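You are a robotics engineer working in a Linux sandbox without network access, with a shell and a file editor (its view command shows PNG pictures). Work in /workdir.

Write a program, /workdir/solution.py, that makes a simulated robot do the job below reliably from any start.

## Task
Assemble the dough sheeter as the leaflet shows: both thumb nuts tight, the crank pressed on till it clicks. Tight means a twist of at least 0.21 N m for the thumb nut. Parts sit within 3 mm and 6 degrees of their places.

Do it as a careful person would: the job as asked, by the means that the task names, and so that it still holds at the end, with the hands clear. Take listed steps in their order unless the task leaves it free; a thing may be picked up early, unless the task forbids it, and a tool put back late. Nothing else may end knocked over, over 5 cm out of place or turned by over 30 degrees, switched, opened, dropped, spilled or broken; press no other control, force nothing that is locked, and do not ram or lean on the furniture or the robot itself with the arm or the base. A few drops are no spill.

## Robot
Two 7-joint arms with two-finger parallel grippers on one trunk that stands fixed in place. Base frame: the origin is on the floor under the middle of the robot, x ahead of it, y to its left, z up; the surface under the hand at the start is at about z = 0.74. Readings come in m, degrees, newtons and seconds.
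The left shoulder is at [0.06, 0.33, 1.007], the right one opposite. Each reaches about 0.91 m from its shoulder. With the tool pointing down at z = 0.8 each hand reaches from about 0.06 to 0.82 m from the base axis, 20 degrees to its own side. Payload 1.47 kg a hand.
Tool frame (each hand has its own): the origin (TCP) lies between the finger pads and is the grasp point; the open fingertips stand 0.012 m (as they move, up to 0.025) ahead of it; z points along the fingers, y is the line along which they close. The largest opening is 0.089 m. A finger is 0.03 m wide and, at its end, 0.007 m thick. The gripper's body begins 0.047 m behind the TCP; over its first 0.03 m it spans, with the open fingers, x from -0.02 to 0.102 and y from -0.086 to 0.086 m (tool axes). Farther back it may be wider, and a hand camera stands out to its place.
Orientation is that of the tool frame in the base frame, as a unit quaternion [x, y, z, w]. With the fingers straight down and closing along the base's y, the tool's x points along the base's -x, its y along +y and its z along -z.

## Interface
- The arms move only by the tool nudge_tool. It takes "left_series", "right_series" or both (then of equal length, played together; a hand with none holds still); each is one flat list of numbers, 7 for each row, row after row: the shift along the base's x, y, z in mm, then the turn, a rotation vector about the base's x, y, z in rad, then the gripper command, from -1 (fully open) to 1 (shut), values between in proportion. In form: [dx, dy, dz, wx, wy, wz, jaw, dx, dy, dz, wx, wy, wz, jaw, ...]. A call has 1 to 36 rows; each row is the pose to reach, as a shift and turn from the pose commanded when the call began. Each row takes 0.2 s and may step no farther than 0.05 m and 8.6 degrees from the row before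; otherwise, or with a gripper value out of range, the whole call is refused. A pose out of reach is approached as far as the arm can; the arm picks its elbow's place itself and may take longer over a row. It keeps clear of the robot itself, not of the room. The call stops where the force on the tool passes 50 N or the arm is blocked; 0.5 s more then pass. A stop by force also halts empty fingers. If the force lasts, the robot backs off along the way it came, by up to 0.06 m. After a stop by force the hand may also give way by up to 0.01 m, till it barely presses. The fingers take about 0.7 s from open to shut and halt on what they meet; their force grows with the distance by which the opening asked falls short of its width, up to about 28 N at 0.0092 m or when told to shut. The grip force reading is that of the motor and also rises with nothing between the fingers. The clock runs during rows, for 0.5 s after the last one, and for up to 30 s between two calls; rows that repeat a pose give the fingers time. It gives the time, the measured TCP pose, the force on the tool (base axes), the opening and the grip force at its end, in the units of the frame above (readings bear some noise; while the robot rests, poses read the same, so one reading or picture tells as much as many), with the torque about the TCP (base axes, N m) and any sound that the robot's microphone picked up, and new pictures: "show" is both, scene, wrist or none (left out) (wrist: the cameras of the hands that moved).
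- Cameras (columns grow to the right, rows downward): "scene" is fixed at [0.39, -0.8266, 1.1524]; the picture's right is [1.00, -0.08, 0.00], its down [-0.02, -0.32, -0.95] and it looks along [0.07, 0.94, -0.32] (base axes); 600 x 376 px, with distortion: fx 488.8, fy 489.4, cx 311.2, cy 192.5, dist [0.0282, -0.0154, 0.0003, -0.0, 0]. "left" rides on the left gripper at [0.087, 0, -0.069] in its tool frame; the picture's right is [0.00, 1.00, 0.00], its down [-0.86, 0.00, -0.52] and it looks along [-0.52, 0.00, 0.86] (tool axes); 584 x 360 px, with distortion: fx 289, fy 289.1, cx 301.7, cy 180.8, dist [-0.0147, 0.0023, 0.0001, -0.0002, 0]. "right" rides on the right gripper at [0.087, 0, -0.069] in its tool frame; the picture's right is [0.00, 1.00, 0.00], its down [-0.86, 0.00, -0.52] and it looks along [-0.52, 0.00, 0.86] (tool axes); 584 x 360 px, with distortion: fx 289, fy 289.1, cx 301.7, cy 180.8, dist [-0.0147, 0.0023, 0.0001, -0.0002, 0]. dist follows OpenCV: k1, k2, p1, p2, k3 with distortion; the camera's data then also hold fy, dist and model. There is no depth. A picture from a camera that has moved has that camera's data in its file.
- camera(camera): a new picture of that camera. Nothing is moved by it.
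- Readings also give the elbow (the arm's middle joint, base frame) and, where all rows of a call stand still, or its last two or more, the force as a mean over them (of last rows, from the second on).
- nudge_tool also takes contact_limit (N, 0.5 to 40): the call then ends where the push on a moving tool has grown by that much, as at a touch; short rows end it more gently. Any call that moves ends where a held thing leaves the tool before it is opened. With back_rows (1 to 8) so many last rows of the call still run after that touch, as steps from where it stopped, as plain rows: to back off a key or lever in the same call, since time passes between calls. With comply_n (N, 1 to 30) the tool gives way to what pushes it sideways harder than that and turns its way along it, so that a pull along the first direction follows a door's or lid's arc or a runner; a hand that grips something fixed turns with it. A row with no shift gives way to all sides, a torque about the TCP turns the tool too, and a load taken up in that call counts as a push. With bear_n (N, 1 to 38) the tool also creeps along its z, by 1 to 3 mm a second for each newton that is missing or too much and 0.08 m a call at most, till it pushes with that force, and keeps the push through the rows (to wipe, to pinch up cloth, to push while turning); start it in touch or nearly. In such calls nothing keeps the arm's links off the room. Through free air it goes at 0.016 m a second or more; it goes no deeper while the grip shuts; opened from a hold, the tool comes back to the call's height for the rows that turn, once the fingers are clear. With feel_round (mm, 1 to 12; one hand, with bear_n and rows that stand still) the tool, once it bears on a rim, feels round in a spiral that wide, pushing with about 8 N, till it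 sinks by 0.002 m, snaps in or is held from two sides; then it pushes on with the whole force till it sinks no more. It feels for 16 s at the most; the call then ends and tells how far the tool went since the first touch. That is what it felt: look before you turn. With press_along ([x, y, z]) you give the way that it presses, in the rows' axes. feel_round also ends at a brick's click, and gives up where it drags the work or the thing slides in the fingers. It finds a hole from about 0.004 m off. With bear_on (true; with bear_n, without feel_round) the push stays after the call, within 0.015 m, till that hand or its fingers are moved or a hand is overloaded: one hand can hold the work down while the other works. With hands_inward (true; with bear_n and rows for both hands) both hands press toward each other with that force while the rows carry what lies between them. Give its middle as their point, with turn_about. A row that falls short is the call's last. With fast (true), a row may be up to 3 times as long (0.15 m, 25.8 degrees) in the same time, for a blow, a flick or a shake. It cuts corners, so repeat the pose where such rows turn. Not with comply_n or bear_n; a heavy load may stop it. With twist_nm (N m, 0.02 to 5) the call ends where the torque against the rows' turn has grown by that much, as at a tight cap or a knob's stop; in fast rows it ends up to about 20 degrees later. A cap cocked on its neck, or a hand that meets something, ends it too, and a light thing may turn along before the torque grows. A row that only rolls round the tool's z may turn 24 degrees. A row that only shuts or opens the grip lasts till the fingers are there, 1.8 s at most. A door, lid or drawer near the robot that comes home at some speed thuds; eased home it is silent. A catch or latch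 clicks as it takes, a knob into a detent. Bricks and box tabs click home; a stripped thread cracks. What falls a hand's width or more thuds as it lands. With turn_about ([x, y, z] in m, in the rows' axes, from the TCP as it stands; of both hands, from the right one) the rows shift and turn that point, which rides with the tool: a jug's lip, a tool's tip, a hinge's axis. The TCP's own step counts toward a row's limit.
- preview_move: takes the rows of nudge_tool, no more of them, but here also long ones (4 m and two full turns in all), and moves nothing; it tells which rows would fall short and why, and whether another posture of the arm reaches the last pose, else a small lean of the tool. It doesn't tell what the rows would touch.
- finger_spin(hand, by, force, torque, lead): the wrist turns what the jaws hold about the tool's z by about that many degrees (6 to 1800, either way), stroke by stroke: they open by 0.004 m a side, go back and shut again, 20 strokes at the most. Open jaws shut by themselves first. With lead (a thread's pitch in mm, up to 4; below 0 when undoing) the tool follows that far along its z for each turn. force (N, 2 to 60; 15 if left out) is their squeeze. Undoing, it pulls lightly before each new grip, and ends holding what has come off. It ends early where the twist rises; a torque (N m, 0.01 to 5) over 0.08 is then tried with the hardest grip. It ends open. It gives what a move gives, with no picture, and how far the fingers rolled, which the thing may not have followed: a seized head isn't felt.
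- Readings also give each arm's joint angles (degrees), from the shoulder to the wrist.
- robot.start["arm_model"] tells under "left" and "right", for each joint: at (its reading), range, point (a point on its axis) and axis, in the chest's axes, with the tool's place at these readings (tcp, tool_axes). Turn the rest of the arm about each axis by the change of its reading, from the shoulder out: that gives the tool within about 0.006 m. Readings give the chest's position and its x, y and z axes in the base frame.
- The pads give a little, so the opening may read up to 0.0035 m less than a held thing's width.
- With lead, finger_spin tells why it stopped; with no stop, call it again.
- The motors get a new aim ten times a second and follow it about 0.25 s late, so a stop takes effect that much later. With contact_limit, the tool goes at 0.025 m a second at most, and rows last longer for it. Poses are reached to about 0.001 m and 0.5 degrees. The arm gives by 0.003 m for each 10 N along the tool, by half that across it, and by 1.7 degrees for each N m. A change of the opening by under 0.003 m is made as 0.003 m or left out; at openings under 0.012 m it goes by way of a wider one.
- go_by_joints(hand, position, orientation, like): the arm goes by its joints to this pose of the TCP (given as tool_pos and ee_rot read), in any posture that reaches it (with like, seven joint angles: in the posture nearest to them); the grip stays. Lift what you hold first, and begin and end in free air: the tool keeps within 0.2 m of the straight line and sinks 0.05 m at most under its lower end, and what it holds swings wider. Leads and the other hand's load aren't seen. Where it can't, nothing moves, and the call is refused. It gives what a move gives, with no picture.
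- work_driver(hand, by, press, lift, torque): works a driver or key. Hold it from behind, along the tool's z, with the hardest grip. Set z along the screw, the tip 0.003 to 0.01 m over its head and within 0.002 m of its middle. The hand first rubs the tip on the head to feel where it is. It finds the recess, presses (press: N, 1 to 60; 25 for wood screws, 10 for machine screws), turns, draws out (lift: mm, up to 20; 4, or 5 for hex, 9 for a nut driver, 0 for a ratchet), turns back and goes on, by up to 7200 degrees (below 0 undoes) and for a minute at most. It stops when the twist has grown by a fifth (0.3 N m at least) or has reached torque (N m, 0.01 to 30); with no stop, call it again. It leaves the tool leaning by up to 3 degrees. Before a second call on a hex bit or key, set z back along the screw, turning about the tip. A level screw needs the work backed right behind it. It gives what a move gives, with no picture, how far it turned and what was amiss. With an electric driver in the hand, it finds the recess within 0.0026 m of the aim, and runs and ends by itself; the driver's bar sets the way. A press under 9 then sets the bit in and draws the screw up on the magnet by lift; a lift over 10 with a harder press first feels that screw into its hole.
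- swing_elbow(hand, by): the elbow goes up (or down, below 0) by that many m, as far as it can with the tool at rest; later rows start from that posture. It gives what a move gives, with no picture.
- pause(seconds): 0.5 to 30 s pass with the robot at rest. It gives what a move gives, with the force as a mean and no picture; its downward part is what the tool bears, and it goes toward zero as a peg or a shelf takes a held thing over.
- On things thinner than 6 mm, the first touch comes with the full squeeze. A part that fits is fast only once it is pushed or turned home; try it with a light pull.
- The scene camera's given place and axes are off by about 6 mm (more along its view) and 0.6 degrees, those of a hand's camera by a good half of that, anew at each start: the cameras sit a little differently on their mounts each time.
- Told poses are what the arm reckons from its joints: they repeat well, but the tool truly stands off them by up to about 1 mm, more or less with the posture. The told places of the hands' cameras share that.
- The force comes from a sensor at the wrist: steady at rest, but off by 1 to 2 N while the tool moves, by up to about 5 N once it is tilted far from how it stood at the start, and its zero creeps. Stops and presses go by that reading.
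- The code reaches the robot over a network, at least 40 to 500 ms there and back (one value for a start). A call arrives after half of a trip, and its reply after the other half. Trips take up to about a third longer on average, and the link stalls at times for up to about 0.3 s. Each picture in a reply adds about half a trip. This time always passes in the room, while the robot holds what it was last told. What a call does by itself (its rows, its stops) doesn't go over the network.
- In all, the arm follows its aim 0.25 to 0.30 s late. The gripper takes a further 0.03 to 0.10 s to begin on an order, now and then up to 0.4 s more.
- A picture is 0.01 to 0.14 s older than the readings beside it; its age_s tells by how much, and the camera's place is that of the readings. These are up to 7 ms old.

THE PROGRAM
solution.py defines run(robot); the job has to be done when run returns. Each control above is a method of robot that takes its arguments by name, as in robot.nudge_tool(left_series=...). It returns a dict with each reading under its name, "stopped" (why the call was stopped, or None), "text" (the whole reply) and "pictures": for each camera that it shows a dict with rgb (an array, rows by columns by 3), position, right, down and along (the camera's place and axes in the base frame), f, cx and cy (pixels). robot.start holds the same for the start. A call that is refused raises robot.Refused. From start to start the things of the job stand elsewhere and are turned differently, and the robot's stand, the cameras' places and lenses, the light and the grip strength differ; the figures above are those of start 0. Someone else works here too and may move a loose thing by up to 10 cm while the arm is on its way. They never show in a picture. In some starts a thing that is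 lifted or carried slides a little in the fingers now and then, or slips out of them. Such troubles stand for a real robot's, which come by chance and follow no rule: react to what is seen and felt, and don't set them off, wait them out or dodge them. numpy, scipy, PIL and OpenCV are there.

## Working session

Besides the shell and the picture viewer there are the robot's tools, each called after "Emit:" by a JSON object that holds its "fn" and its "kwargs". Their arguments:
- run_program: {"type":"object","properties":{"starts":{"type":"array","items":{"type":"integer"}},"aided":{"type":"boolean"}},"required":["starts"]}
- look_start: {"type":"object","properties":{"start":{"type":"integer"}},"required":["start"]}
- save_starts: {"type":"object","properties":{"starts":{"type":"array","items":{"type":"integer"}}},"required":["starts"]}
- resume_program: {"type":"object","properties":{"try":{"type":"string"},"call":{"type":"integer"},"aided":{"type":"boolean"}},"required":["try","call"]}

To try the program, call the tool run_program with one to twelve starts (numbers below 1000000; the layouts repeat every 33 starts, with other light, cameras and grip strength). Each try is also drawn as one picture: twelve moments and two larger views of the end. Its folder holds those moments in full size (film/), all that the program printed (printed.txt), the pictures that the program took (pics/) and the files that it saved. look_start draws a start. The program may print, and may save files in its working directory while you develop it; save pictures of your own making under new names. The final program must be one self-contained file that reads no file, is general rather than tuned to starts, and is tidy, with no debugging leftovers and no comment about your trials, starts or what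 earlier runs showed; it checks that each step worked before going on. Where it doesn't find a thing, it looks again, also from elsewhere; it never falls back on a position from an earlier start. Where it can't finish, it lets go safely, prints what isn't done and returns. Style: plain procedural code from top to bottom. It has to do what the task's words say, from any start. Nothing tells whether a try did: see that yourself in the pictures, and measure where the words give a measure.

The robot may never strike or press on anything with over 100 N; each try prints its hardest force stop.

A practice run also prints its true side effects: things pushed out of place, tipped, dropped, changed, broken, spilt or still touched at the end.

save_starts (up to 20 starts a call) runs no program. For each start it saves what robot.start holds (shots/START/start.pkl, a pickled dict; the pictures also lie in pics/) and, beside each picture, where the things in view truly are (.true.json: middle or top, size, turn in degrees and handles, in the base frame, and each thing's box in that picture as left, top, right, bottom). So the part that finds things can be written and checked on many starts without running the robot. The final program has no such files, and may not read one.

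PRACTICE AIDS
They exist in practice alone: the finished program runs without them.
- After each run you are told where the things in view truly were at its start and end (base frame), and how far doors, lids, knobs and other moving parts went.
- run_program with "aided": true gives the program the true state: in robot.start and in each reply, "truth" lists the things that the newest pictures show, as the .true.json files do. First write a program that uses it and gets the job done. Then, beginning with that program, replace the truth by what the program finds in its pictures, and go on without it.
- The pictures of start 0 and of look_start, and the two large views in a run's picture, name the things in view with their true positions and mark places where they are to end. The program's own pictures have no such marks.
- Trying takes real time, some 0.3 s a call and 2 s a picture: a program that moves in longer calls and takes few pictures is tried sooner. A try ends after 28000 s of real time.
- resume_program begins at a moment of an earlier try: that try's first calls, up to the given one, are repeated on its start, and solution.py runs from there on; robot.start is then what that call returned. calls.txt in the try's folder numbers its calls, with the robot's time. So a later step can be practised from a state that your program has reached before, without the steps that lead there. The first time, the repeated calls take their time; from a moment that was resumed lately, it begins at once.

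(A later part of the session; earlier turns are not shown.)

View /workdir/runs/018_start68/film.png

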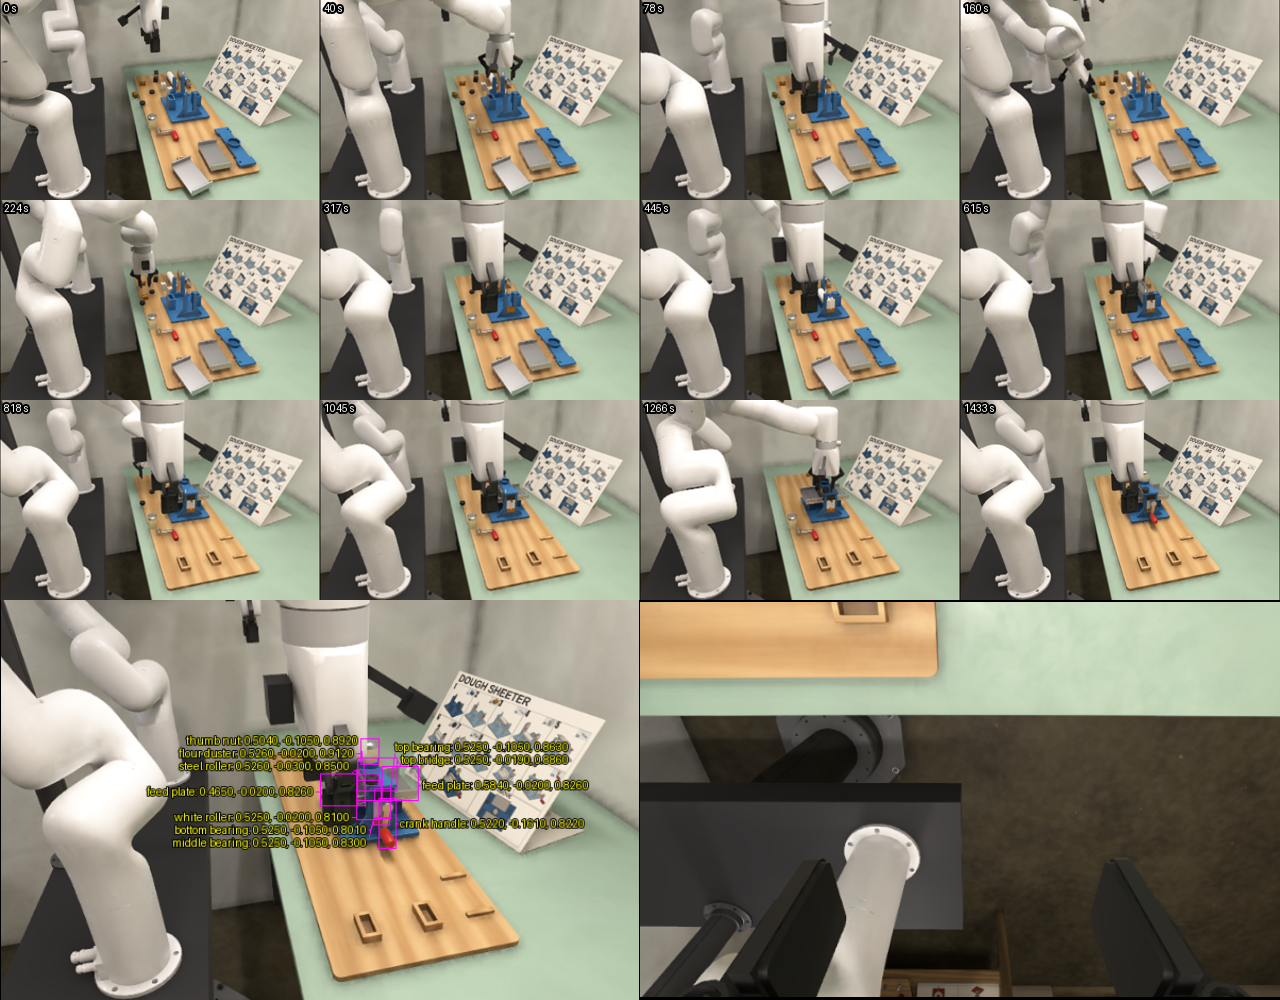

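```bash
cd /workdir/runs; for s in 68 69 70 71 72 73; do echo "== $s"; grep -E "REFUSED|=pick_up False|=put_in False|=make_fast False|=inspect False|hunt|lose|heard|left the tool|feel_round|travel|set_down:|move_aside:|line_up.*None|=tighten False|plan.*None" 018_start$s/log.txt | cut -c1-190; done
```

```text
== 68
  82  171  set_down: right <-140.0 130.0 9.0|0 0 60>
  87  181   travel right <-157.5 140.1 53.4|139 -37 80> -> False
 103  211  plan bottom bearing<-154.1 134.8 8.0|-0 0 -86>s0.63 <0.0 -85.0 49.0|0 0 0> -> (right c2.0 grip(w23 c0.6 tip[0.0 0.0 -6.0] z[0.0 0.0 -1.0]) tool<-154.1 134.8 27.0|-123 -132 0> spot
 137  273  plan bottom bearing<-144.9 295.8 8.2|0 0 -10>s0.61 <0.0 85.0 49.0|0 0 0> -> (left c3.3 grip(w23 c0.6 tip[0.0 0.0 -6.0] z[0.0 0.0 -1.0]) tool<-144.9 295.8 27.2|-179 16 0> spot=None
 165  322  plan white roller<19.1 281.2 27.2|-0 14 0>s0.67 <0.0 0.0 58.0|0 0 0> -> (left c0.2 grip(w36 c0.3 tip[0.0 0.0 -6.0] z[0.0 0.0 -1.0]) tool<19.1 281.3 45.4|127 127 -1> spot=None)
 196  378  plan middle bearing<-25.2 145.3 19.8|113 140 0>s0.60 <0.0 -85.0 78.0|0 0 0> -> (left c0.9 grip(w23 c0.4 tip[-0.0 0.0 6.0] z[-0.0 0.0 1.0]) tool<-25.2 145.3 38.7|-140 113 -0> spot=
 226  432  plan middle bearing<-46.8 204.9 19.7|0 -0 88>s0.60 <0.0 85.0 78.0|0 0 0> -> (left c0.8 grip(w23 c0.4 tip[0.0 0.0 -6.0] z[0.0 0.0 -1.0]) tool<-46.9 204.8 38.6|-130 -125 -0> spot=No
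 254  482  plan steel roller<88.4 280.9 27.5|0 9 0>s0.55 <0.0 0.0 98.0|0 0 0> -> (left c-0.3 grip(w36 c0.1 tip[0.0 0.0 -8.0] z[0.0 0.0 -1.0]) tool<88.4 280.9 43.7|-127 -127 -0> spot=None)
 283  533  plan top bearing<-65.4 321.6 11.9|-0 -0 67>s0.62 <0.0 -85.0 110.7|0 0 0> -> (left c1.5 grip(w23 c0.8 tip[0.0 0.0 -6.0] z[0.0 0.0 -1.0]) tool<-65.4 321.6 30.9|150 100 0> spot=None)
 311  583  plan top bearing<-42.6 427.1 6.9|-25 -23 -91>s0.59 <0.0 85.0 110.7|0 0 0> -> (left c2.2 grip(w23 c0.9 tip[1.0 0.0 -3.9] z[0.3 0.0 -1.0]) tool<-42.4 432.6 27.1|115 -122 16> spot=No
 342  637  plan feed plate<-0.8 -340.8 14.4|-0 0 0>s0.66 <59.5 0.0 69.0|0 0 0> -> (right c0.2 grip(w4 c0.6 tip[0.0 57.8 6.8] z[0.0 0.0 -1.0]) tool<-0.8 -398.6 45.8|180 0 -0> spot=None)
 371  686  plan feed plate<-102.0 -403.8 13.0|2 -1 15>s0.69 <-59.5 0.0 69.0|0 0 0> -> (right c0.8 grip(w4 c0.6 tip[0.0 57.8 6.8] z[0.0 0.0 -1.0]) tool<-87.5 -460.7 42.5|-23 178 3> spot=None)
 388  718   feel_round: right [-0.0 0.0 1.0]
 389  736   =feel_round None
 403  756  plan top bridge<92.7 -300.4 6.2|-0 -0 0>s0.71 <0.0 0.0 123.3|0 0 0> -> (right c-0.3 grip(w46 c0.1 tip[0.0 0.0 -4.0] z[0.0 0.0 -1.0]) tool<92.7 -300.4 25.4|127 127 0> spot=None)
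 434  808  plan thumb nut<-112.7 182.2 8.4|0 0 75>s0.61 <20.5 85.0 146.2|0 0 0> -> (right c0.0 grip(w27 c0.0 tip[-0.0 0.0 -5.6] z[0.0 0.0 -1.0]) tool<-112.7 182.2 27.6|-89 -156 -0> spot=None
 451  847   feel_round: right [-0.0 0.0 1.0]
 452  850   =feel_round None
 482 1058  plan thumb nut<-177.5 80.1 8.2|-0 0 -78>s0.64 <-20.5 -85.0 146.2|0 0 0> -> (right c0.1 grip(w27 c0.0 tip[-0.0 0.0 -5.6] z[0.0 0.0 -1.0]) tool<-177.5 80.1 27.4|140 -113 -0> spot=No
 530 1285  plan crank handle<-150.3 -150.2 9.7|0 -90 -0>s0.45 <0.0 -104.5 98.0|0 0 0> -> (right c2.1 grip(w10 c0.6 tip[-3.9 -17.4 -26.5] z[-1.0 0.0 0.3]) tool<-117.4 -167.7 29.8|-178 -0 23> 
 551 1326    >>  heard: snap right at [27.9 -121.5 124.3] F [-1.2 -18.1 -0.3] w 11.20
 576 1371  plan flour duster<-165.2 -106.3 27.8|-0 -0 16>s0.52 <0.0 0.0 160.0|0 0 0> -> (left c0.1 grip(w37 c0.1 tip[-0.0 0.0 -12.1] z[0.0 0.0 -1.0]) tool<-165.2 -106.3 39.9|21 179 -0> spot=
== 69
  69  160  plan bottom bearing<-65.9 277.4 8.5|-0 0 -124>s0.59 <0.0 -85.0 49.0|0 0 0> -> (left c1.9 grip(w23 c0.6 tip[0.0 0.0 -6.0] z[0.0 0.0 -1.0]) tool<-65.9 277.4 27.5|-159 -85 0> spot=No
  97  217  plan bottom bearing<-191.9 396.5 4.1|6 -24 -25>s0.58 <0.0 85.0 49.0|0 0 0> -> (left c7.0 grip(w23 c1.4 tip[4.9 0.0 0.5] z[0.5 0.0 -0.9]) tool<-194.9 393.2 27.1|-165 33 8> spot=Non
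 133  286  plan white roller<19.8 280.1 27.7|-0 8 -0>s0.67 <0.0 0.0 58.0|0 0 0> -> (left c0.2 grip(w36 c0.3 tip[0.0 0.0 -6.0] z[0.0 0.0 -1.0]) tool<19.8 280.1 46.0|127 127 -0> spot=None)
 163  346  plan middle bearing<13.4 444.2 12.9|-20 -16 -103>s0.52 <0.0 -85.0 78.0|0 0 0> -> (left c1.7 grip(w23 c0.2 tip[-2.6 0.0 9.7] z[-0.3 0.0 1.0]) tool<13.8 445.9 27.7|107 -138 7> spot=
 203  436  set_down: left <-140.0 330.0 11.5|-69 -69 69>
 226  481  set_down: left <0.0 280.0 20.0|-0 0 0>
 241  511  plan middle bearing<0.2 277.5 20.0|0 0 180>s0.61 <0.0 85.0 78.0|0 0 0> -> (left c0.5 grip(w23 c0.2 tip[-0.0 0.0 10.0] z[-0.0 0.0 1.0]) tool<0.2 277.5 35.0|180 -0 -0> spot=None)
 269  567  plan steel roller<88.8 280.3 26.4|0 -1 0>s0.53 <0.0 0.0 98.0|0 0 0> -> (left c-0.3 grip(w36 c0.1 tip[0.0 0.0 -8.0] z[0.0 0.0 -1.0]) tool<88.8 280.3 42.7|-127 -127 -0> spot=None)
 298  623  plan top bearing<-126.5 189.8 12.6|-0 0 -82>s0.59 <0.0 -85.0 110.7|0 0 0> -> (right c2.2 grip(w23 c0.8 tip[0.0 0.0 -6.0] z[0.0 0.0 -1.0]) tool<-126.5 189.8 31.6|-118 -136 0> spot=
 332  693  plan top bearing<-38.7 436.0 6.6|-19 21 84>s0.57 <0.0 85.0 110.7|0 0 0> -> (left c2.9 grip(w23 c0.9 tip[-1.0 0.0 -3.9] z[-0.3 0.0 -1.0]) tool<-38.4 439.8 27.2|117 -126 11> spot=No
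 343  718   >>  heard: thud | stopped in row 19 (left hand): the held thing left the tool; the commanded pose is now the measured one left at [4.8 86.2 190.6] F [-0.3 1.2 0.1] w 0.00
 343  718   travel left <5.5 85.0 190.8|178 -0 -23> -> False
 343  718   line_up left <0.0 85.0 110.7|0 0 0> -> None
 343  718  =put_in False
 352  738  =make_fast False
 359  750  plan top bearing<4.4 72.3 36.1|-102 -58 94>s0.51 <0.0 85.0 110.7|0 0 0> -> None
 368  772   lose top bearing<4.4 72.3 36.1|-102 -58 94>s0.51 -> None
 368  772  =inspect False
 375  785  plan top bearing<-67.7 216.7 16.9|-9 -90 -9>s0.57 <0.0 85.0 110.7|0 0 0> -> (right c6.7 grip(w23 c1.6 tip[1.0 0.0 1.7] z[-0.5 0.0 -0.9]) tool<-90.5 221.5 30.4|150 -16 87> spot=Non
 424  876 move_aside: flour duster<60.6 -148.3 28.2|-0 -0 -28>s0.42
 431  890  plan flour duster<60.5 -148.4 27.9|0 0 178>s0.48 None -> (right c21.9 grip(w37 c0.2 tip[4.5 0.0 -12.1] z[0.0 0.0 -1.0]) tool<64.8 -149.7 39.9|178 -26 -0> spot=<-100.0 220.0 28.5|0
 439  933  set_down: right <-100.0 220.0 28.5|0 0 150>
 454  964  plan feed plate<-0.6 -340.7 14.0|-0 0 0>s0.69 <59.5 0.0 69.0|0 0 0> -> (right c0.2 grip(w4 c0.6 tip[0.0 57.8 6.8] z[0.0 0.0 -1.0]) tool<-0.5 -398.4 45.4|180 0 -0> spot=None)
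 483 1018  plan feed plate<-123.7 -412.3 13.5|0 0 -65>s0.70 <-59.5 0.0 69.0|0 0 0> -> (right c0.3 grip(w4 c0.6 tip[0.0 57.8 6.8] z[0.0 0.0 -1.0]) tool<-71.4 -387.8 44.9|-152 96 0> spot=None)
 493 1037   >>  stopped in row 7 (right hand): the held thing left the tool; the commanded pose is now the measured one right at [-69.1 -286.9 113.4] F [0.2 0.0 0.6] w 0.00
 493 1037   travel right <-59.3 57.7 151.4|180 -0 0> -> False
 493 1037   line_up right <-59.5 0.0 69.0|0 0 0> -> None
 493 1037  =put_in False
 499 1046  plan feed plate<-85.2 -348.1 28.8|25 12 119>s0.70 <-59.5 0.0 69.0|0 0 0> -> (right c1.4 grip(w4 c0.6 tip[0.0 57.8 6.8] z[0.0 0.0 -1.0]) tool<-119.2 -378.8 75.9|-79 -138 14> spot=N
 507 1061   >>  stopped in row 3 (right hand): the held thing left the tool; the commanded pose is now the measured one right at [-118.4 -377.2 105.1] F [0.2 0.2 1.8] w 0.00
 507 1061  =pick_up False
 513 1070  plan feed plate<-84.8 -355.5 29.6|31 -6 115>s0.65 <-59.5 0.0 69.0|0 0 0> -> (right c1.2 grip(w4 c0.6 tip[0.0 57.8 6.8] z[0.0 0.0 -1.0]) tool<-25.0 -336.6 49.2|-146 88 39> spot=Non
 542 1124  plan top bridge<92.3 -300.4 5.8|-0 -0 0>s0.72 <0.0 0.0 123.3|0 0 0> -> (right c-0.3 grip(w46 c0.1 tip[0.0 0.0 -4.0] z[0.0 0.0 -1.0]) tool<92.2 -300.3 25.0|127 127 0> spot=None)
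 573 1182  plan thumb nut<-190.0 98.7 1.5|29 -48 -54>s0.61 <20.5 85.0 146.2|0 0 0> -> (right c3.0 grip(w27 c0.2 tip[-2.6 0.0 -4.5] z[0.3 0.0 -1.0]) tool<-200.2 98.4 20.4|-169 -3 -59> spot=No
 621 1434  plan thumb nut<150.0 -115.3 -5.3|4 -1 -38>s0.64 <-20.5 -85.0 146.2|0 0 0> -> (right c0.7 grip(w27 c0.3 tip[8.7 0.0 -3.6] z[0.0 0.0 -1.0]) tool<157.0 -119.9 16.1|35 175 6> spot=Non
 636 1469   feel_round: right [-0.0 -0.0 1.0]
 637 1476   =feel_round None
 664 1669  plan crank handle<-150.4 -150.5 9.4|0 -90 0>s0.47 <0.0 -104.5 98.0|0 0 0> -> (right c1.9 grip(w10 c0.6 tip[-3.9 -17.4 -26.5] z[-1.0 0.0 0.3]) tool<-117.4 -167.9 29.5|-178 -0 24> s
 679 1698   feel_round: right [0.0 -1.0 -0.0]
 680 1717   =feel_round None
 686 1733    >>  heard: snap right at [27.6 -120.8 124.4] F [-6.9 -19.4 4.4] w 11.00
 705 1767  plan flour duster<-150.5 221.9 29.2|0 0 159>s0.52 <0.0 0.0 160.0|0 0 0> -> (right c0.1 grip(w37 c0.1 tip[-0.0 0.0 -12.1] z[0.0 0.0 -1.0]) tool<-150.5 221.9 41.2|-148 -102 0> spot=
== 70
  75  153  set_down: left <-140.0 -10.0 11.5|-90 -0 -0>
 102  204  set_down: right <-140.0 250.0 9.0|0 -0 -120>
 122  240  plan bottom bearing<-120.4 250.3 8.6|0 -0 -141>s0.56 <0.0 -85.0 49.0|0 0 0> -> (right c2.0 grip(w23 c0.6 tip[0.0 0.0 -6.0] z[0.0 0.0 -1.0]) tool<-120.4 250.3 27.5|170 60 0> spot=N
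 155  302  plan bottom bearing<-161.7 417.4 8.4|-0 -0 -36>s0.58 <0.0 85.0 49.0|0 0 0> -> (left c3.7 grip(w23 c0.8 tip[-4.5 0.0 -6.0] z[0.0 0.0 -1.0]) tool<-158.1 414.8 27.3|171 -55 0> spot=N
 183  352  plan white roller<19.2 279.9 27.4|-0 -10 0>s0.67 <0.0 0.0 58.0|0 0 0> -> (left c0.2 grip(w36 c0.3 tip[0.0 0.0 -6.0] z[0.0 0.0 -1.0]) tool<19.2 280.0 45.7|127 127 -0> spot=None)
 213  405  plan middle bearing<-115.0 311.2 19.5|-22 -179 0>s0.64 <0.0 -85.0 78.0|0 0 0> -> (right c0.9 grip(w23 c0.2 tip[0.0 0.0 -10.0] z[0.0 0.0 -1.0]) tool<-115.0 311.2 34.4|179 -22 -0> s
 255  498  set_down: left <-130.0 310.0 20.0|-0 0 150>
 270  523  plan middle bearing<-130.0 309.2 19.3|-47 -174 0>s0.62 <0.0 85.0 78.0|0 0 0> -> (right c0.9 grip(w23 c0.2 tip[0.0 0.0 -10.0] z[0.0 0.0 -1.0]) tool<-130.0 309.2 34.3|174 -47 -0> sp
 284  551   REFUSED go_by_joints it found no way there; nothing moved
 309  600  plan steel roller<88.5 280.0 25.8|0 -25 -0>s0.52 <0.0 0.0 98.0|0 0 0> -> (left c-0.3 grip(w36 c0.1 tip[0.0 0.0 8.0] z[0.0 0.0 1.0]) tool<88.5 279.9 42.0|-127 127 0> spot=None)
 339  654  plan top bearing<-171.9 71.5 11.9|-0 0 155>s0.58 <0.0 -85.0 110.7|0 0 0> -> (left c2.1 grip(w23 c0.8 tip[0.0 0.0 -6.0] z[0.0 0.0 -1.0]) tool<-171.9 71.5 30.8|176 -39 0> spot=None)
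 368  702  plan top bearing<-67.9 197.1 12.1|-0 -0 74>s0.57 <0.0 85.0 110.7|0 0 0> -> (left c1.1 grip(w23 c0.8 tip[0.0 0.0 -6.0] z[0.0 0.0 -1.0]) tool<-67.9 197.1 31.0|-109 144 -0> spot=None
 398  755  plan feed plate<-0.7 -340.5 15.6|-0 -0 -0>s0.69 <59.5 0.0 69.0|0 0 0> -> (right c0.2 grip(w4 c0.6 tip[0.0 57.8 6.8] z[0.0 0.0 -1.0]) tool<-1.0 -398.2 47.0|180 -0 0> spot=None)
 431  808  plan feed plate<-113.1 -388.0 13.6|4 -5 92>s0.68 <-59.5 0.0 69.0|0 0 0> -> (right c0.5 grip(w4 c0.6 tip[0.0 57.8 6.8] z[0.0 0.0 -1.0]) tool<-55.6 -389.0 45.4|-126 122 6> spot=None
 460  857  plan top bridge<93.3 -300.2 7.9|-0 -1 0>s0.71 <0.0 0.0 123.3|0 0 0> -> (right c-0.3 grip(w46 c0.1 tip[0.0 0.0 -4.0] z[0.0 0.0 -1.0]) tool<93.1 -300.1 27.1|127 127 0> spot=None)
 491  908  plan thumb nut<-137.0 126.7 8.3|-0 0 134>s0.61 <20.5 85.0 146.2|0 0 0> -> (right c0.0 grip(w27 c0.0 tip[-0.0 0.0 -5.6] z[0.0 0.0 -1.0]) tool<-137.0 126.7 27.5|167 68 0> spot=None)
 493  921   travel left <-195.0 430.1 337.0|180 -0 0> -> False
 541 1148  plan thumb nut<-134.2 186.4 8.3|-0 -0 41>s0.64 <-20.5 -85.0 146.2|0 0 0> -> (right c0.0 grip(w27 c0.0 tip[-0.0 0.0 -5.6] z[0.0 0.0 -1.0]) tool<-134.2 186.4 27.5|164 -74 0> spot=No
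 589 1380  plan crank handle<-150.4 -149.9 10.4|0 -90 0>s0.48 <0.0 -104.5 98.0|0 0 0> -> (right c2.3 grip(w10 c0.6 tip[-3.9 -17.4 -26.5] z[-1.0 0.0 0.3]) tool<-117.5 -167.2 30.5|178 0 -23> s
 604 1406   feel_round: right [-0.0 -1.0 -0.0]
 605 1424   =feel_round None
 610 1438    >>  heard: snap | hardest press of base, trunk or arm so far: 41 N | stops so far: 2 right at [29.4 -120.8 123.8] F [-4.6 -20.3 1.8] w 11.20
 627 1462  plan flour duster<-133.0 -105.3 28.5|0 0 -176>s0.46 <0.0 0.0 160.0|0 0 0> -> (left c0.1 grip(w37 c0.1 tip[-0.0 0.0 -12.1] z[0.0 0.0 -1.0]) tool<-133.0 -105.3 40.5|-131 123 0> spot
 645 1504   feel_round: left [0.0 -0.0 1.0]
 646 1512   =feel_round None
== 71
  69  122  plan bottom bearing<-18.4 142.0 8.7|0 0 136>s0.57 <0.0 -85.0 49.0|0 0 0> -> (right c3.0 grip(w23 c1.1 tip[-0.5 0.0 -1.9] z[-0.3 0.0 -1.0]) tool<-22.7 146.1 30.9|62 154 -8> spot=No
 104  187  plan bottom bearing<-114.6 317.7 8.6|-0 0 31>s0.58 <0.0 85.0 49.0|0 0 0> -> (right c2.0 grip(w23 c0.6 tip[0.0 0.0 -6.0] z[0.0 0.0 -1.0]) tool<-114.6 317.8 27.5|173 48 -0> spot=Non
 111  201  =pick_up False
 124  225   lose bottom bearing<-114.6 317.7 8.6|-0 0 31>s0.58 -> None
 124  225  =inspect False
 131  236  plan bottom bearing<-146.3 272.1 8.4|-0 -0 -147>s0.65 <0.0 85.0 49.0|0 0 0> -> (right c2.0 grip(w23 c0.6 tip[0.0 0.0 -6.0] z[0.0 0.0 -1.0]) tool<-146.3 272.1 27.4|172 52 -0> spot=
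 187  322  plan white roller<18.6 279.3 26.6|0 -91 -0>s0.69 <0.0 0.0 58.0|0 0 0> -> (left c0.3 grip(w36 c0.3 tip[0.0 0.0 6.0] z[0.0 0.0 1.0]) tool<18.6 279.2 44.8|-127 127 1> spot=None)
 222  376  plan middle bearing<-137.2 89.0 19.8|45 -174 0>s0.59 <0.0 -85.0 78.0|0 0 0> -> (left c1.0 grip(w23 c0.2 tip[-0.0 0.0 10.0] z[-0.0 0.0 1.0]) tool<-137.2 89.0 34.8|45 -174 0> spot=N
 252  428  plan middle bearing<-34.3 330.0 19.6|0 -0 -165>s0.62 <0.0 85.0 78.0|0 0 0> -> (left c1.4 grip(w23 c0.2 tip[-0.0 0.0 10.0] z[-0.0 0.0 1.0]) tool<-34.3 330.0 34.6|178 23 0> spot=Non
 280  473  plan steel roller<89.0 279.9 26.5|-0 5 -0>s0.52 <0.0 0.0 98.0|0 0 0> -> (left c-0.3 grip(w36 c0.1 tip[0.0 0.0 8.0] z[0.0 0.0 1.0]) tool<89.1 279.9 42.8|127 -127 0> spot=None)
 290  489   >>  stopped in row 5 (left hand): the held thing left the tool; the commanded pose is now the measured one left at [68.2 215.0 146.4] F [0.0 0.0 0.0] w 0.00
 290  489   travel left <0.0 0.2 179.1|127 -127 -0> -> False
 290  489   line_up left <0.0 0.0 98.0|0 0 0> -> None
 290  489  =put_in False
 296  496  plan steel roller<89.5 278.1 26.5|-0 17 0>s0.54 <0.0 0.0 98.0|0 0 0> -> (left c-0.3 grip(w36 c0.1 tip[0.0 0.0 8.0] z[0.0 0.0 1.0]) tool<89.5 278.1 42.7|128 -127 -0> spot=None)
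 325  543  plan top bearing<-2.1 424.0 6.9|-24 24 88>s0.58 <0.0 -85.0 110.7|0 0 0> -> (left c2.5 grip(w23 c0.9 tip[1.0 0.0 -3.9] z[0.3 0.0 -1.0]) tool<-2.2 429.6 27.1|119 -119 16> spot=None)
 354  592  plan top bearing<-88.7 428.7 7.0|-34 16 126>s0.59 <0.0 85.0 110.7|0 0 0> -> (left c5.3 grip(w23 c1.1 tip[-1.0 0.0 -1.7] z[-0.5 0.0 -0.9]) tool<-88.8 428.7 29.9|-163 76 -0> spot=No
 385  638  plan feed plate<-0.1 -340.3 14.7|0 -0 -0>s0.68 <59.5 0.0 69.0|0 0 0> -> (right c0.4 grip(w4 c0.6 tip[0.0 57.8 6.8] z[0.0 0.0 -1.0]) tool<-0.1 -398.1 46.1|-180 0 -0> spot=None)
 419  686  plan feed plate<-105.4 -340.3 14.9|-0 -0 0>s0.65 <-59.5 0.0 69.0|0 0 0> -> (right c1.7 grip(w4 c0.6 tip[0.0 57.8 6.8] z[0.0 0.0 -1.0]) tool<-105.4 -398.0 46.3|180 0 0> spot=None)
 453  734  plan top bridge<92.7 -300.3 6.6|-1 0 180>s0.73 <0.0 0.0 123.3|0 0 0> -> (right c-0.2 grip(w46 c0.1 tip[0.0 0.0 -4.0] z[0.0 0.0 -1.0]) tool<92.5 -300.3 25.8|127 127 1> spot=None)
 485  782  plan thumb nut<-134.9 138.2 8.4|-0 0 -63>s0.66 <20.5 85.0 146.2|0 0 0> -> (right c0.1 grip(w27 c0.0 tip[-0.0 0.0 -5.6] z[0.0 0.0 -1.0]) tool<-134.8 138.2 27.6|-28 -178 0> spot=Non
 503  822   feel_round: right [-0.0 -0.0 1.0]
 504  840   =feel_round None
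 532 1025  plan thumb nut<-137.1 9.7 7.6|-0 0 -104>s0.60 <-20.5 -85.0 146.2|0 0 0> -> (left c0.2 grip(w27 c0.0 tip[-0.0 0.0 -5.6] z[0.0 0.0 -1.0]) tool<-137.1 9.8 26.8|2 -180 0> spot=None)
 580 1252  plan crank handle<-150.0 -149.9 10.1|-0 -90 -0>s0.44 <0.0 -104.5 98.0|0 0 0> -> (right c2.9 grip(w10 c0.6 tip[-3.9 -17.4 -26.5] z[-1.0 0.0 0.3]) tool<-117.1 -167.5 30.2|-178 0 24>
 601 1289    >>  heard: snap right at [27.9 -121.7 124.3] F [0.0 -22.3 0.9] w 11.30
 618 1311  plan flour duster<25.9 -211.4 28.2|-0 0 167>s0.50 <0.0 0.0 160.0|0 0 0> -> (right c-0.1 grip(w37 c0.1 tip[-0.0 0.0 -12.1] z[0.0 0.0 -1.0]) tool<25.9 -211.4 40.3|180 3 -0> spot=Non
 633 1342   feel_round: right [-0.0 -0.0 1.0]
 634 1345   =feel_round None
== 72
  73  140  plan bottom bearing<137.0 4.1 6.0|-9 29 -33>s0.55 <0.0 -85.0 49.0|0 0 0> -> (left c3.9 grip(w23 c1.1 tip[-0.5 0.0 -1.9] z[-0.3 0.0 -1.0]) tool<143.9 7.5 27.7|159 -46 -21> spot=Non
 111  220  set_down: left <-20.0 -220.0 9.0|-0 0 120>
 130  258  plan bottom bearing<-21.4 -220.0 7.7|2 0 -60>s0.50 <0.0 85.0 49.0|0 0 0> -> (left c2.5 grip(w23 c0.8 tip[0.0 0.0 -4.0] z[0.0 0.0 -1.0]) tool<-21.8 -220.7 28.7|-154 89 0> spot=None
 161  317  plan white roller<20.4 279.7 27.4|-0 53 0>s0.66 <0.0 0.0 58.0|0 0 0> -> (left c1.0 grip(w36 c0.3 tip[0.0 0.0 6.0] z[0.0 0.0 1.0]) tool<20.4 279.7 45.7|-127 127 0> spot=None)
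 191  368  plan middle bearing<-110.3 263.6 20.0|145 106 -0>s0.52 <0.0 -85.0 78.0|0 0 0> -> (left c4.6 grip(w23 c0.4 tip[-7.9 0.0 -4.7] z[-0.5 0.0 -0.9]) tool<-108.9 268.0 36.9|128 94 -34> s
 213  406   feel_round: left [0.0 -0.0 1.0]
 214  410   =feel_round None
 223  421   feel_round: left [0.0 -0.0 1.0]
 224  431   =feel_round None
 251  464   feel_round: left [0.0 -0.0 1.0]
 252  472   =feel_round None
 296  524  =put_in False
 296  524  set_down: left <-110.9 263.2 20.2|-0 0 72>
 311  548  plan middle bearing<-110.1 263.6 20.1|106 -146 0>s0.65 <0.0 -85.0 78.0|0 0 0> -> (left c4.6 grip(w23 c0.4 tip[-7.9 0.0 -4.7] z[-0.5 0.0 -0.9]) tool<-108.7 268.0 37.0|128 93 -34> s
 333  587   feel_round: left [0.0 -0.0 1.0]
 334  591   =feel_round None
 343  602   feel_round: left [0.0 -0.0 1.0]
 344  612   =feel_round None
 371  646   feel_round: left [0.0 -0.0 1.0]
 372  652   =feel_round None
 416  704  =put_in False
 416  704  set_down: left <-109.9 263.9 20.1|0 0 72>
 431  728  plan middle bearing<-108.4 265.3 19.9|-0 0 -108>s0.61 <0.0 -85.0 78.0|0 0 0> -> (left c4.9 grip(w23 c0.4 tip[-7.9 0.0 4.7] z[-0.5 0.0 0.9]) tool<-107.0 269.7 36.9|128 94 -34> spot
 461  785  plan middle bearing<-49.8 416.3 19.8|0 0 9>s0.48 <0.0 85.0 78.0|0 0 0> -> (left c2.3 grip(w23 c0.2 tip[-0.0 0.0 10.0] z[-0.0 0.0 1.0]) tool<-49.8 416.3 34.8|-179 -14 0> spot=None)
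 489  836  plan steel roller<90.2 279.0 26.5|0 -5 0>s0.53 <0.0 0.0 98.0|0 0 0> -> (left c-0.1 grip(w36 c0.1 tip[0.0 0.0 -8.0] z[0.0 0.0 -1.0]) tool<90.2 279.0 42.8|-127 127 0> spot=None)
 518  886  plan top bearing<-50.3 148.9 12.6|0 0 -144>s0.52 <0.0 -85.0 110.7|0 0 0> -> (right c1.5 grip(w23 c0.8 tip[0.0 0.0 -6.0] z[0.0 0.0 -1.0]) tool<-50.3 148.9 31.6|-171 -56 -0> spot=No
 527  909  =pick_up False
 537  928  plan top bearing<-50.2 149.1 12.8|0 0 36>s0.59 <0.0 -85.0 110.7|0 0 0> -> (left c2.5 grip(w23 c0.8 tip[0.0 0.0 -6.0] z[0.0 0.0 -1.0]) tool<-50.2 149.1 31.7|56 -171 -0> spot=None)
 545  946  =pick_up False
 551  955  plan top bearing<-70.3 333.0 12.8|-0 0 58>s0.59 <0.0 -85.0 110.7|0 0 0> -> (left c3.6 grip(w23 c1.1 tip[-3.3 0.0 -5.0] z[0.3 0.0 -1.0]) tool<-65.2 341.3 31.9|81 -146 11> spot=None
 580 1007  plan top bearing<-50.2 149.1 12.7|0 0 36>s0.61 <0.0 85.0 110.7|0 0 0> -> (right c4.3 grip(w23 c1.9 tip[8.7 0.0 -2.3] z[-0.3 0.0 -1.0]) tool<-38.0 158.0 34.5|165 54 -22> spot=None)
 611 1063  plan feed plate<-2.0 -340.1 14.5|-0 -0 0>s0.68 <59.5 0.0 69.0|0 0 0> -> (right c1.3 grip(w4 c0.6 tip[0.0 57.8 6.8] z[0.0 0.0 -1.0]) tool<-2.0 -397.9 45.9|180 0 0> spot=None)
 627 1090   feel_round: right [0.0 -0.0 1.0]
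 628 1093   =feel_round None
 641 1111  plan feed plate<-125.6 -295.9 14.7|-14 -22 -65>s0.58 <-59.5 0.0 69.0|0 0 0> -> (left c2.3 grip(w4 c1.1 tip[-0.5 57.8 10.9] z[-0.3 0.0 -1.0]) tool<-76.9 -263.7 48.5|146 -94 13> spo
 659 1145   feel_round: left [0.0 -0.0 1.0]
 660 1148   =feel_round None
 676 1174  plan top bridge<91.8 -300.4 6.9|0 -1 0>s0.75 <0.0 0.0 123.3|0 0 0> -> (right c0.1 grip(w46 c0.1 tip[0.0 0.0 -4.0] z[0.0 0.0 -1.0]) tool<91.6 -300.4 26.1|127 127 1> spot=None)
 707 1230  plan thumb nut<-197.2 119.4 1.2|127 1 -127>s0.58 <20.5 85.0 146.2|0 0 0> -> (right c4.2 grip(w27 c0.2 tip[-3.5 0.0 -8.9] z[0.5 0.0 -0.9]) tool<-209.8 119.2 17.1|-155 -2 -90> spot=
 726 1274   feel_round: right [0.0 -0.0 1.0]
 727 1292   =feel_round None
 758 1493  plan thumb nut<-189.5 272.5 -1.7|14 -21 -64>s0.57 <-20.5 -85.0 146.2|0 0 0> -> (right c6.9 grip(w27 c1.7 tip[-11.3 0.0 8.9] z[-0.5 0.0 -0.9]) tool<-202.1 271.1 26.0|-107 94 6> spo
 764 1513   travel right <-217.8 248.3 61.5|-107 94 6> -> False
 764 1513  =pick_up False
 776 1534  plan thumb nut<-189.5 272.6 -1.4|7 -24 -28>s0.59 <-20.5 -85.0 146.2|0 0 0> -> (right c5.2 grip(w27 c1.7 tip[-12.0 0.0 -2.9] z[0.3 0.0 -1.0]) tool<-189.3 256.6 21.6|-142 74 -12> sp
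 784 1555   travel right <-201.9 246.0 63.5|-142 74 -12> -> False
 784 1555  =pick_up False
 793 1573  plan thumb nut<-189.3 272.6 -1.7|-33 -8 153>s0.58 <-20.5 -85.0 146.2|0 0 0> -> (right c8.9 grip(w27 c1.7 tip[-11.3 0.0 8.9] z[-0.5 0.0 -0.9]) tool<-201.9 271.2 25.9|-107 93 6> spo
 800 1595   travel right <-217.6 248.4 61.4|-107 93 6> -> False
 800 1595  =pick_up False
 812 1616  plan thumb nut<-189.1 272.4 -1.3|15 -22 -65>s0.59 <-20.5 -85.0 146.2|0 0 0> -> (right c7.4 grip(w27 c1.7 tip[-12.0 0.0 -2.9] z[0.3 0.0 -1.0]) tool<-189.4 256.4 21.7|-141 75 -12> s
 820 1637   travel right <-202.3 246.1 63.6|-141 75 -12> -> False
 820 1637  =pick_up False
 832 1661  plan thumb nut<-189.3 272.4 -1.1|11 -23 -50>s0.58 <-20.5 -85.0 146.2|0 0 0> -> (right c9.4 grip(w27 c1.7 tip[-12.0 0.0 -2.9] z[0.3 0.0 -1.0]) tool<-189.7 256.4 21.9|-141 76 -12> s
 840 1683   travel right <-202.8 246.2 63.7|-141 76 -12> -> False
 840 1683  =pick_up False
 858 1725  set_down: left <60.0 280.0 8.5|-0 -0 90>
 873 1753  plan thumb nut<60.0 280.6 8.5|0 -0 -84>s0.63 <-20.5 -85.0 146.2|0 0 0> -> (left c0.1 grip(w27 c0.0 tip[-0.0 0.0 -5.6] z[0.0 0.0 -1.0]) tool<60.0 280.6 27.7|170 -60 0> spot=None)
 918 1986  plan crank handle<-150.7 -149.0 11.8|1 -89 -3>s0.42 <0.0 -104.5 98.0|0 0 0> -> (right c3.2 grip(w10 c0.6 tip[-3.9 -17.4 -26.5] z[-1.0 0.0 0.3]) tool<-117.9 -167.9 30.6|-175 1 24> 
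 933 2012   feel_round: right [0.0 -1.0 -0.0]
 934 2030   =feel_round None
 939 2043    >>  head pan, tilt: [6.4, 60.0] | heard: snap right at [30.3 -119.5 124.3] F [-3.6 -23.2 1.1] w 11.20
 956 2068  plan flour duster<-145.0 -100.2 28.1|-0 0 -153>s0.44 <0.0 0.0 160.0|0 0 0> -> (left c0.2 grip(w37 c0.1 tip[-0.0 0.0 -12.1] z[0.0 0.0 -1.0]) tool<-145.0 -100.2 40.1|-123 131 0> spo
 973 2107   feel_round: left [0.0 -0.0 1.0]
 974 2125   =feel_round None
 987 2146  =make_fast False
 993 2155  plan flour duster<1.0 3.7 161.1|0 1 -180>s0.42 <0.0 0.0 160.0|0 0 0> -> (left c-0.3 grip(w37 c0.1 tip[-0.0 0.0 -12.1] z[0.0 0.0 -1.0]) tool<1.0 3.6 173.1|-126 -128 -1> spot=None)
1008 2186   feel_round: left [0.0 -0.0 1.0]
1009 2194   =feel_round None
== 73
  71  133  plan bottom bearing<124.1 9.0 8.3|-0 0 -11>s0.53 <0.0 -85.0 49.0|0 0 0> -> (left c1.6 grip(w23 c0.6 tip[0.0 0.0 -6.0] z[0.0 0.0 -1.0]) tool<124.2 9.0 27.3|179 -18 -0> spot=None)
 110  204   travel right <-208.7 133.5 65.8|-144 75 -8> -> False
 110  204  =pick_up False
 128  245   travel right <-208.1 133.2 66.4|-144 75 -7> -> False
 128  245  =pick_up False
 150  294  set_down: right <-140.0 60.0 9.0|-0 -0 -90>
 155  303   travel right <-153.4 60.0 59.9|166 0 69> -> False
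 158  306   >>  heard: thud right at [-179.2 41.2 168.5] F [2.4 -0.1 0.8] w 42.00
 172  330  plan bottom bearing<-165.8 35.0 9.0|0 0 87>s0.45 <0.0 85.0 49.0|0 0 0> -> (right c2.0 grip(w23 c0.6 tip[0.0 0.0 -6.0] z[0.0 0.0 -1.0]) tool<-165.8 35.0 27.9|-130 -124 0> spot=None
 207  392  plan white roller<18.9 280.1 27.2|0 3 -0>s0.66 <0.0 0.0 58.0|0 0 0> -> (left c1.3 grip(w36 c0.3 tip[0.0 0.0 6.0] z[0.0 0.0 1.0]) tool<18.9 280.1 45.5|-127 127 0> spot=None)
 238  445  plan middle bearing<-44.1 193.6 19.7|71 -165 0>s0.57 <0.0 -85.0 78.0|0 0 0> -> (left c2.3 grip(w23 c0.2 tip[-0.0 0.0 10.0] z[-0.0 0.0 1.0]) tool<-44.0 193.7 34.6|71 -165 0> spot=N
 267  497  plan middle bearing<-79.0 299.8 19.5|0 0 92>s0.52 <0.0 85.0 78.0|0 0 0> -> (left c3.4 grip(w23 c0.6 tip[-11.8 0.0 9.3] z[-0.3 0.0 1.0]) tool<-78.8 294.4 34.4|117 121 -15> spot=Non
 295  549  plan steel roller<89.0 279.7 26.9|1 -3 -0>s0.50 <0.0 0.0 98.0|0 0 0> -> (left c0.1 grip(w36 c0.1 tip[0.0 0.0 -8.0] z[0.0 0.0 -1.0]) tool<89.0 279.5 43.1|-127 127 1> spot=None)
 331  610  plan top bearing<-137.8 141.8 12.4|-0 0 -133>s0.52 <0.0 -85.0 110.7|0 0 0> -> (right c3.1 grip(w23 c1.5 tip[-9.0 0.0 -4.0] z[0.0 0.0 -1.0]) tool<-143.9 135.2 33.4|72 -165 -0> spot
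 350  646   feel_round: right [-0.0 -0.0 1.0]
 351  658   =feel_round None
 367  683  plan top bearing<-167.0 398.6 11.9|-0 0 0>s0.56 <0.0 85.0 110.7|0 0 0> -> (left c3.7 grip(w23 c0.9 tip[-1.0 0.0 -3.9] z[-0.3 0.0 -1.0]) tool<-161.5 398.6 32.2|178 0 -24> spot=None
 399  734  plan feed plate<-6.4 -435.6 8.5|2 32 -177>s0.66 <59.5 0.0 69.0|0 0 0> -> (right c2.6 grip(w4 c0.8 tip[0.0 57.8 8.8] z[0.0 0.0 -1.0]) tool<-6.8 -501.4 19.5|-0 176 32> spot=None)
 430  790  plan feed plate<-141.4 -435.3 2.0|-0 0 -84>s0.63 <-59.5 0.0 69.0|0 0 0> -> (right c5.4 grip(w4 c1.7 tip[-1.0 57.8 14.5] z[0.5 0.0 -0.9]) tool<-85.3 -416.0 37.7|117 -105 31> spot=N
 460  837  plan top bridge<93.5 -299.8 7.0|0 -1 0>s0.75 <0.0 0.0 123.3|0 0 0> -> (right c-0.0 grip(w46 c0.1 tip[0.0 0.0 -4.0] z[0.0 0.0 -1.0]) tool<93.3 -299.8 26.2|-127 127 -1> spot=None)
 492  893  plan thumb nut<-176.0 -5.2 8.2|0 0 151>s0.61 <20.5 85.0 146.2|0 0 0> -> (right c0.2 grip(w27 c0.0 tip[-0.0 0.0 -5.6] z[0.0 0.0 -1.0]) tool<-176.0 -5.2 27.4|144 -108 -0> spot=None)
 544 1141  plan thumb nut<-119.4 357.6 8.1|0 0 158>s0.52 <-20.5 -85.0 146.2|0 0 0> -> (left c2.2 grip(w27 c0.2 tip[5.7 0.0 -2.3] z[0.3 0.0 -1.0]) tool<-118.9 358.0 29.8|164 56 -22> spot=None
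 548 1152  =pick_up False
 557 1166   lose thumb nut<-119.4 357.6 8.1|0 0 158>s0.52 -> None
 557 1166  =inspect False
 563 1174  plan thumb nut<-106.5 265.2 8.0|-0 0 -23>s0.52 <-20.5 -85.0 146.2|0 0 0> -> (left c2.6 grip(w27 c0.2 tip[-5.7 0.0 -2.3] z[-0.3 0.0 -1.0]) tool<-105.9 265.4 29.7|173 33 -23> spot=N
 578 1201   feel_round: left [-0.0 -0.0 1.0]
 579 1206   =feel_round None
 608 1397  plan crank handle<-150.2 -150.1 9.9|-0 -90 -0>s0.44 <0.0 -104.5 98.0|0 0 0> -> (right c2.2 grip(w10 c0.6 tip[-3.9 -17.4 -26.5] z[-1.0 0.0 0.3]) tool<-117.4 -167.7 30.0|-178 1 24> 
 628 1434    >>  heard: snap | stopped in row 17 (right hand): TOUCH; the commanded pose now lies on the row's line, as far along as the tool got right at [27.0 -122.1 124.5] F [0.7 -2.0 -0.
 657 1492  set_down: right <-140.1 -200.0 18.6|127 0 -127>
 673 1517  plan flour duster<-140.6 -198.2 18.1|-113 -25 114>s0.50 <0.0 0.0 160.0|0 0 0> -> (left c4.8 grip(w37 c0.3 tip[-2.1 0.0 -6.8] z[-0.5 0.0 -0.9]) tool<-154.6 -198.2 28.2|156 0 89> sp
```

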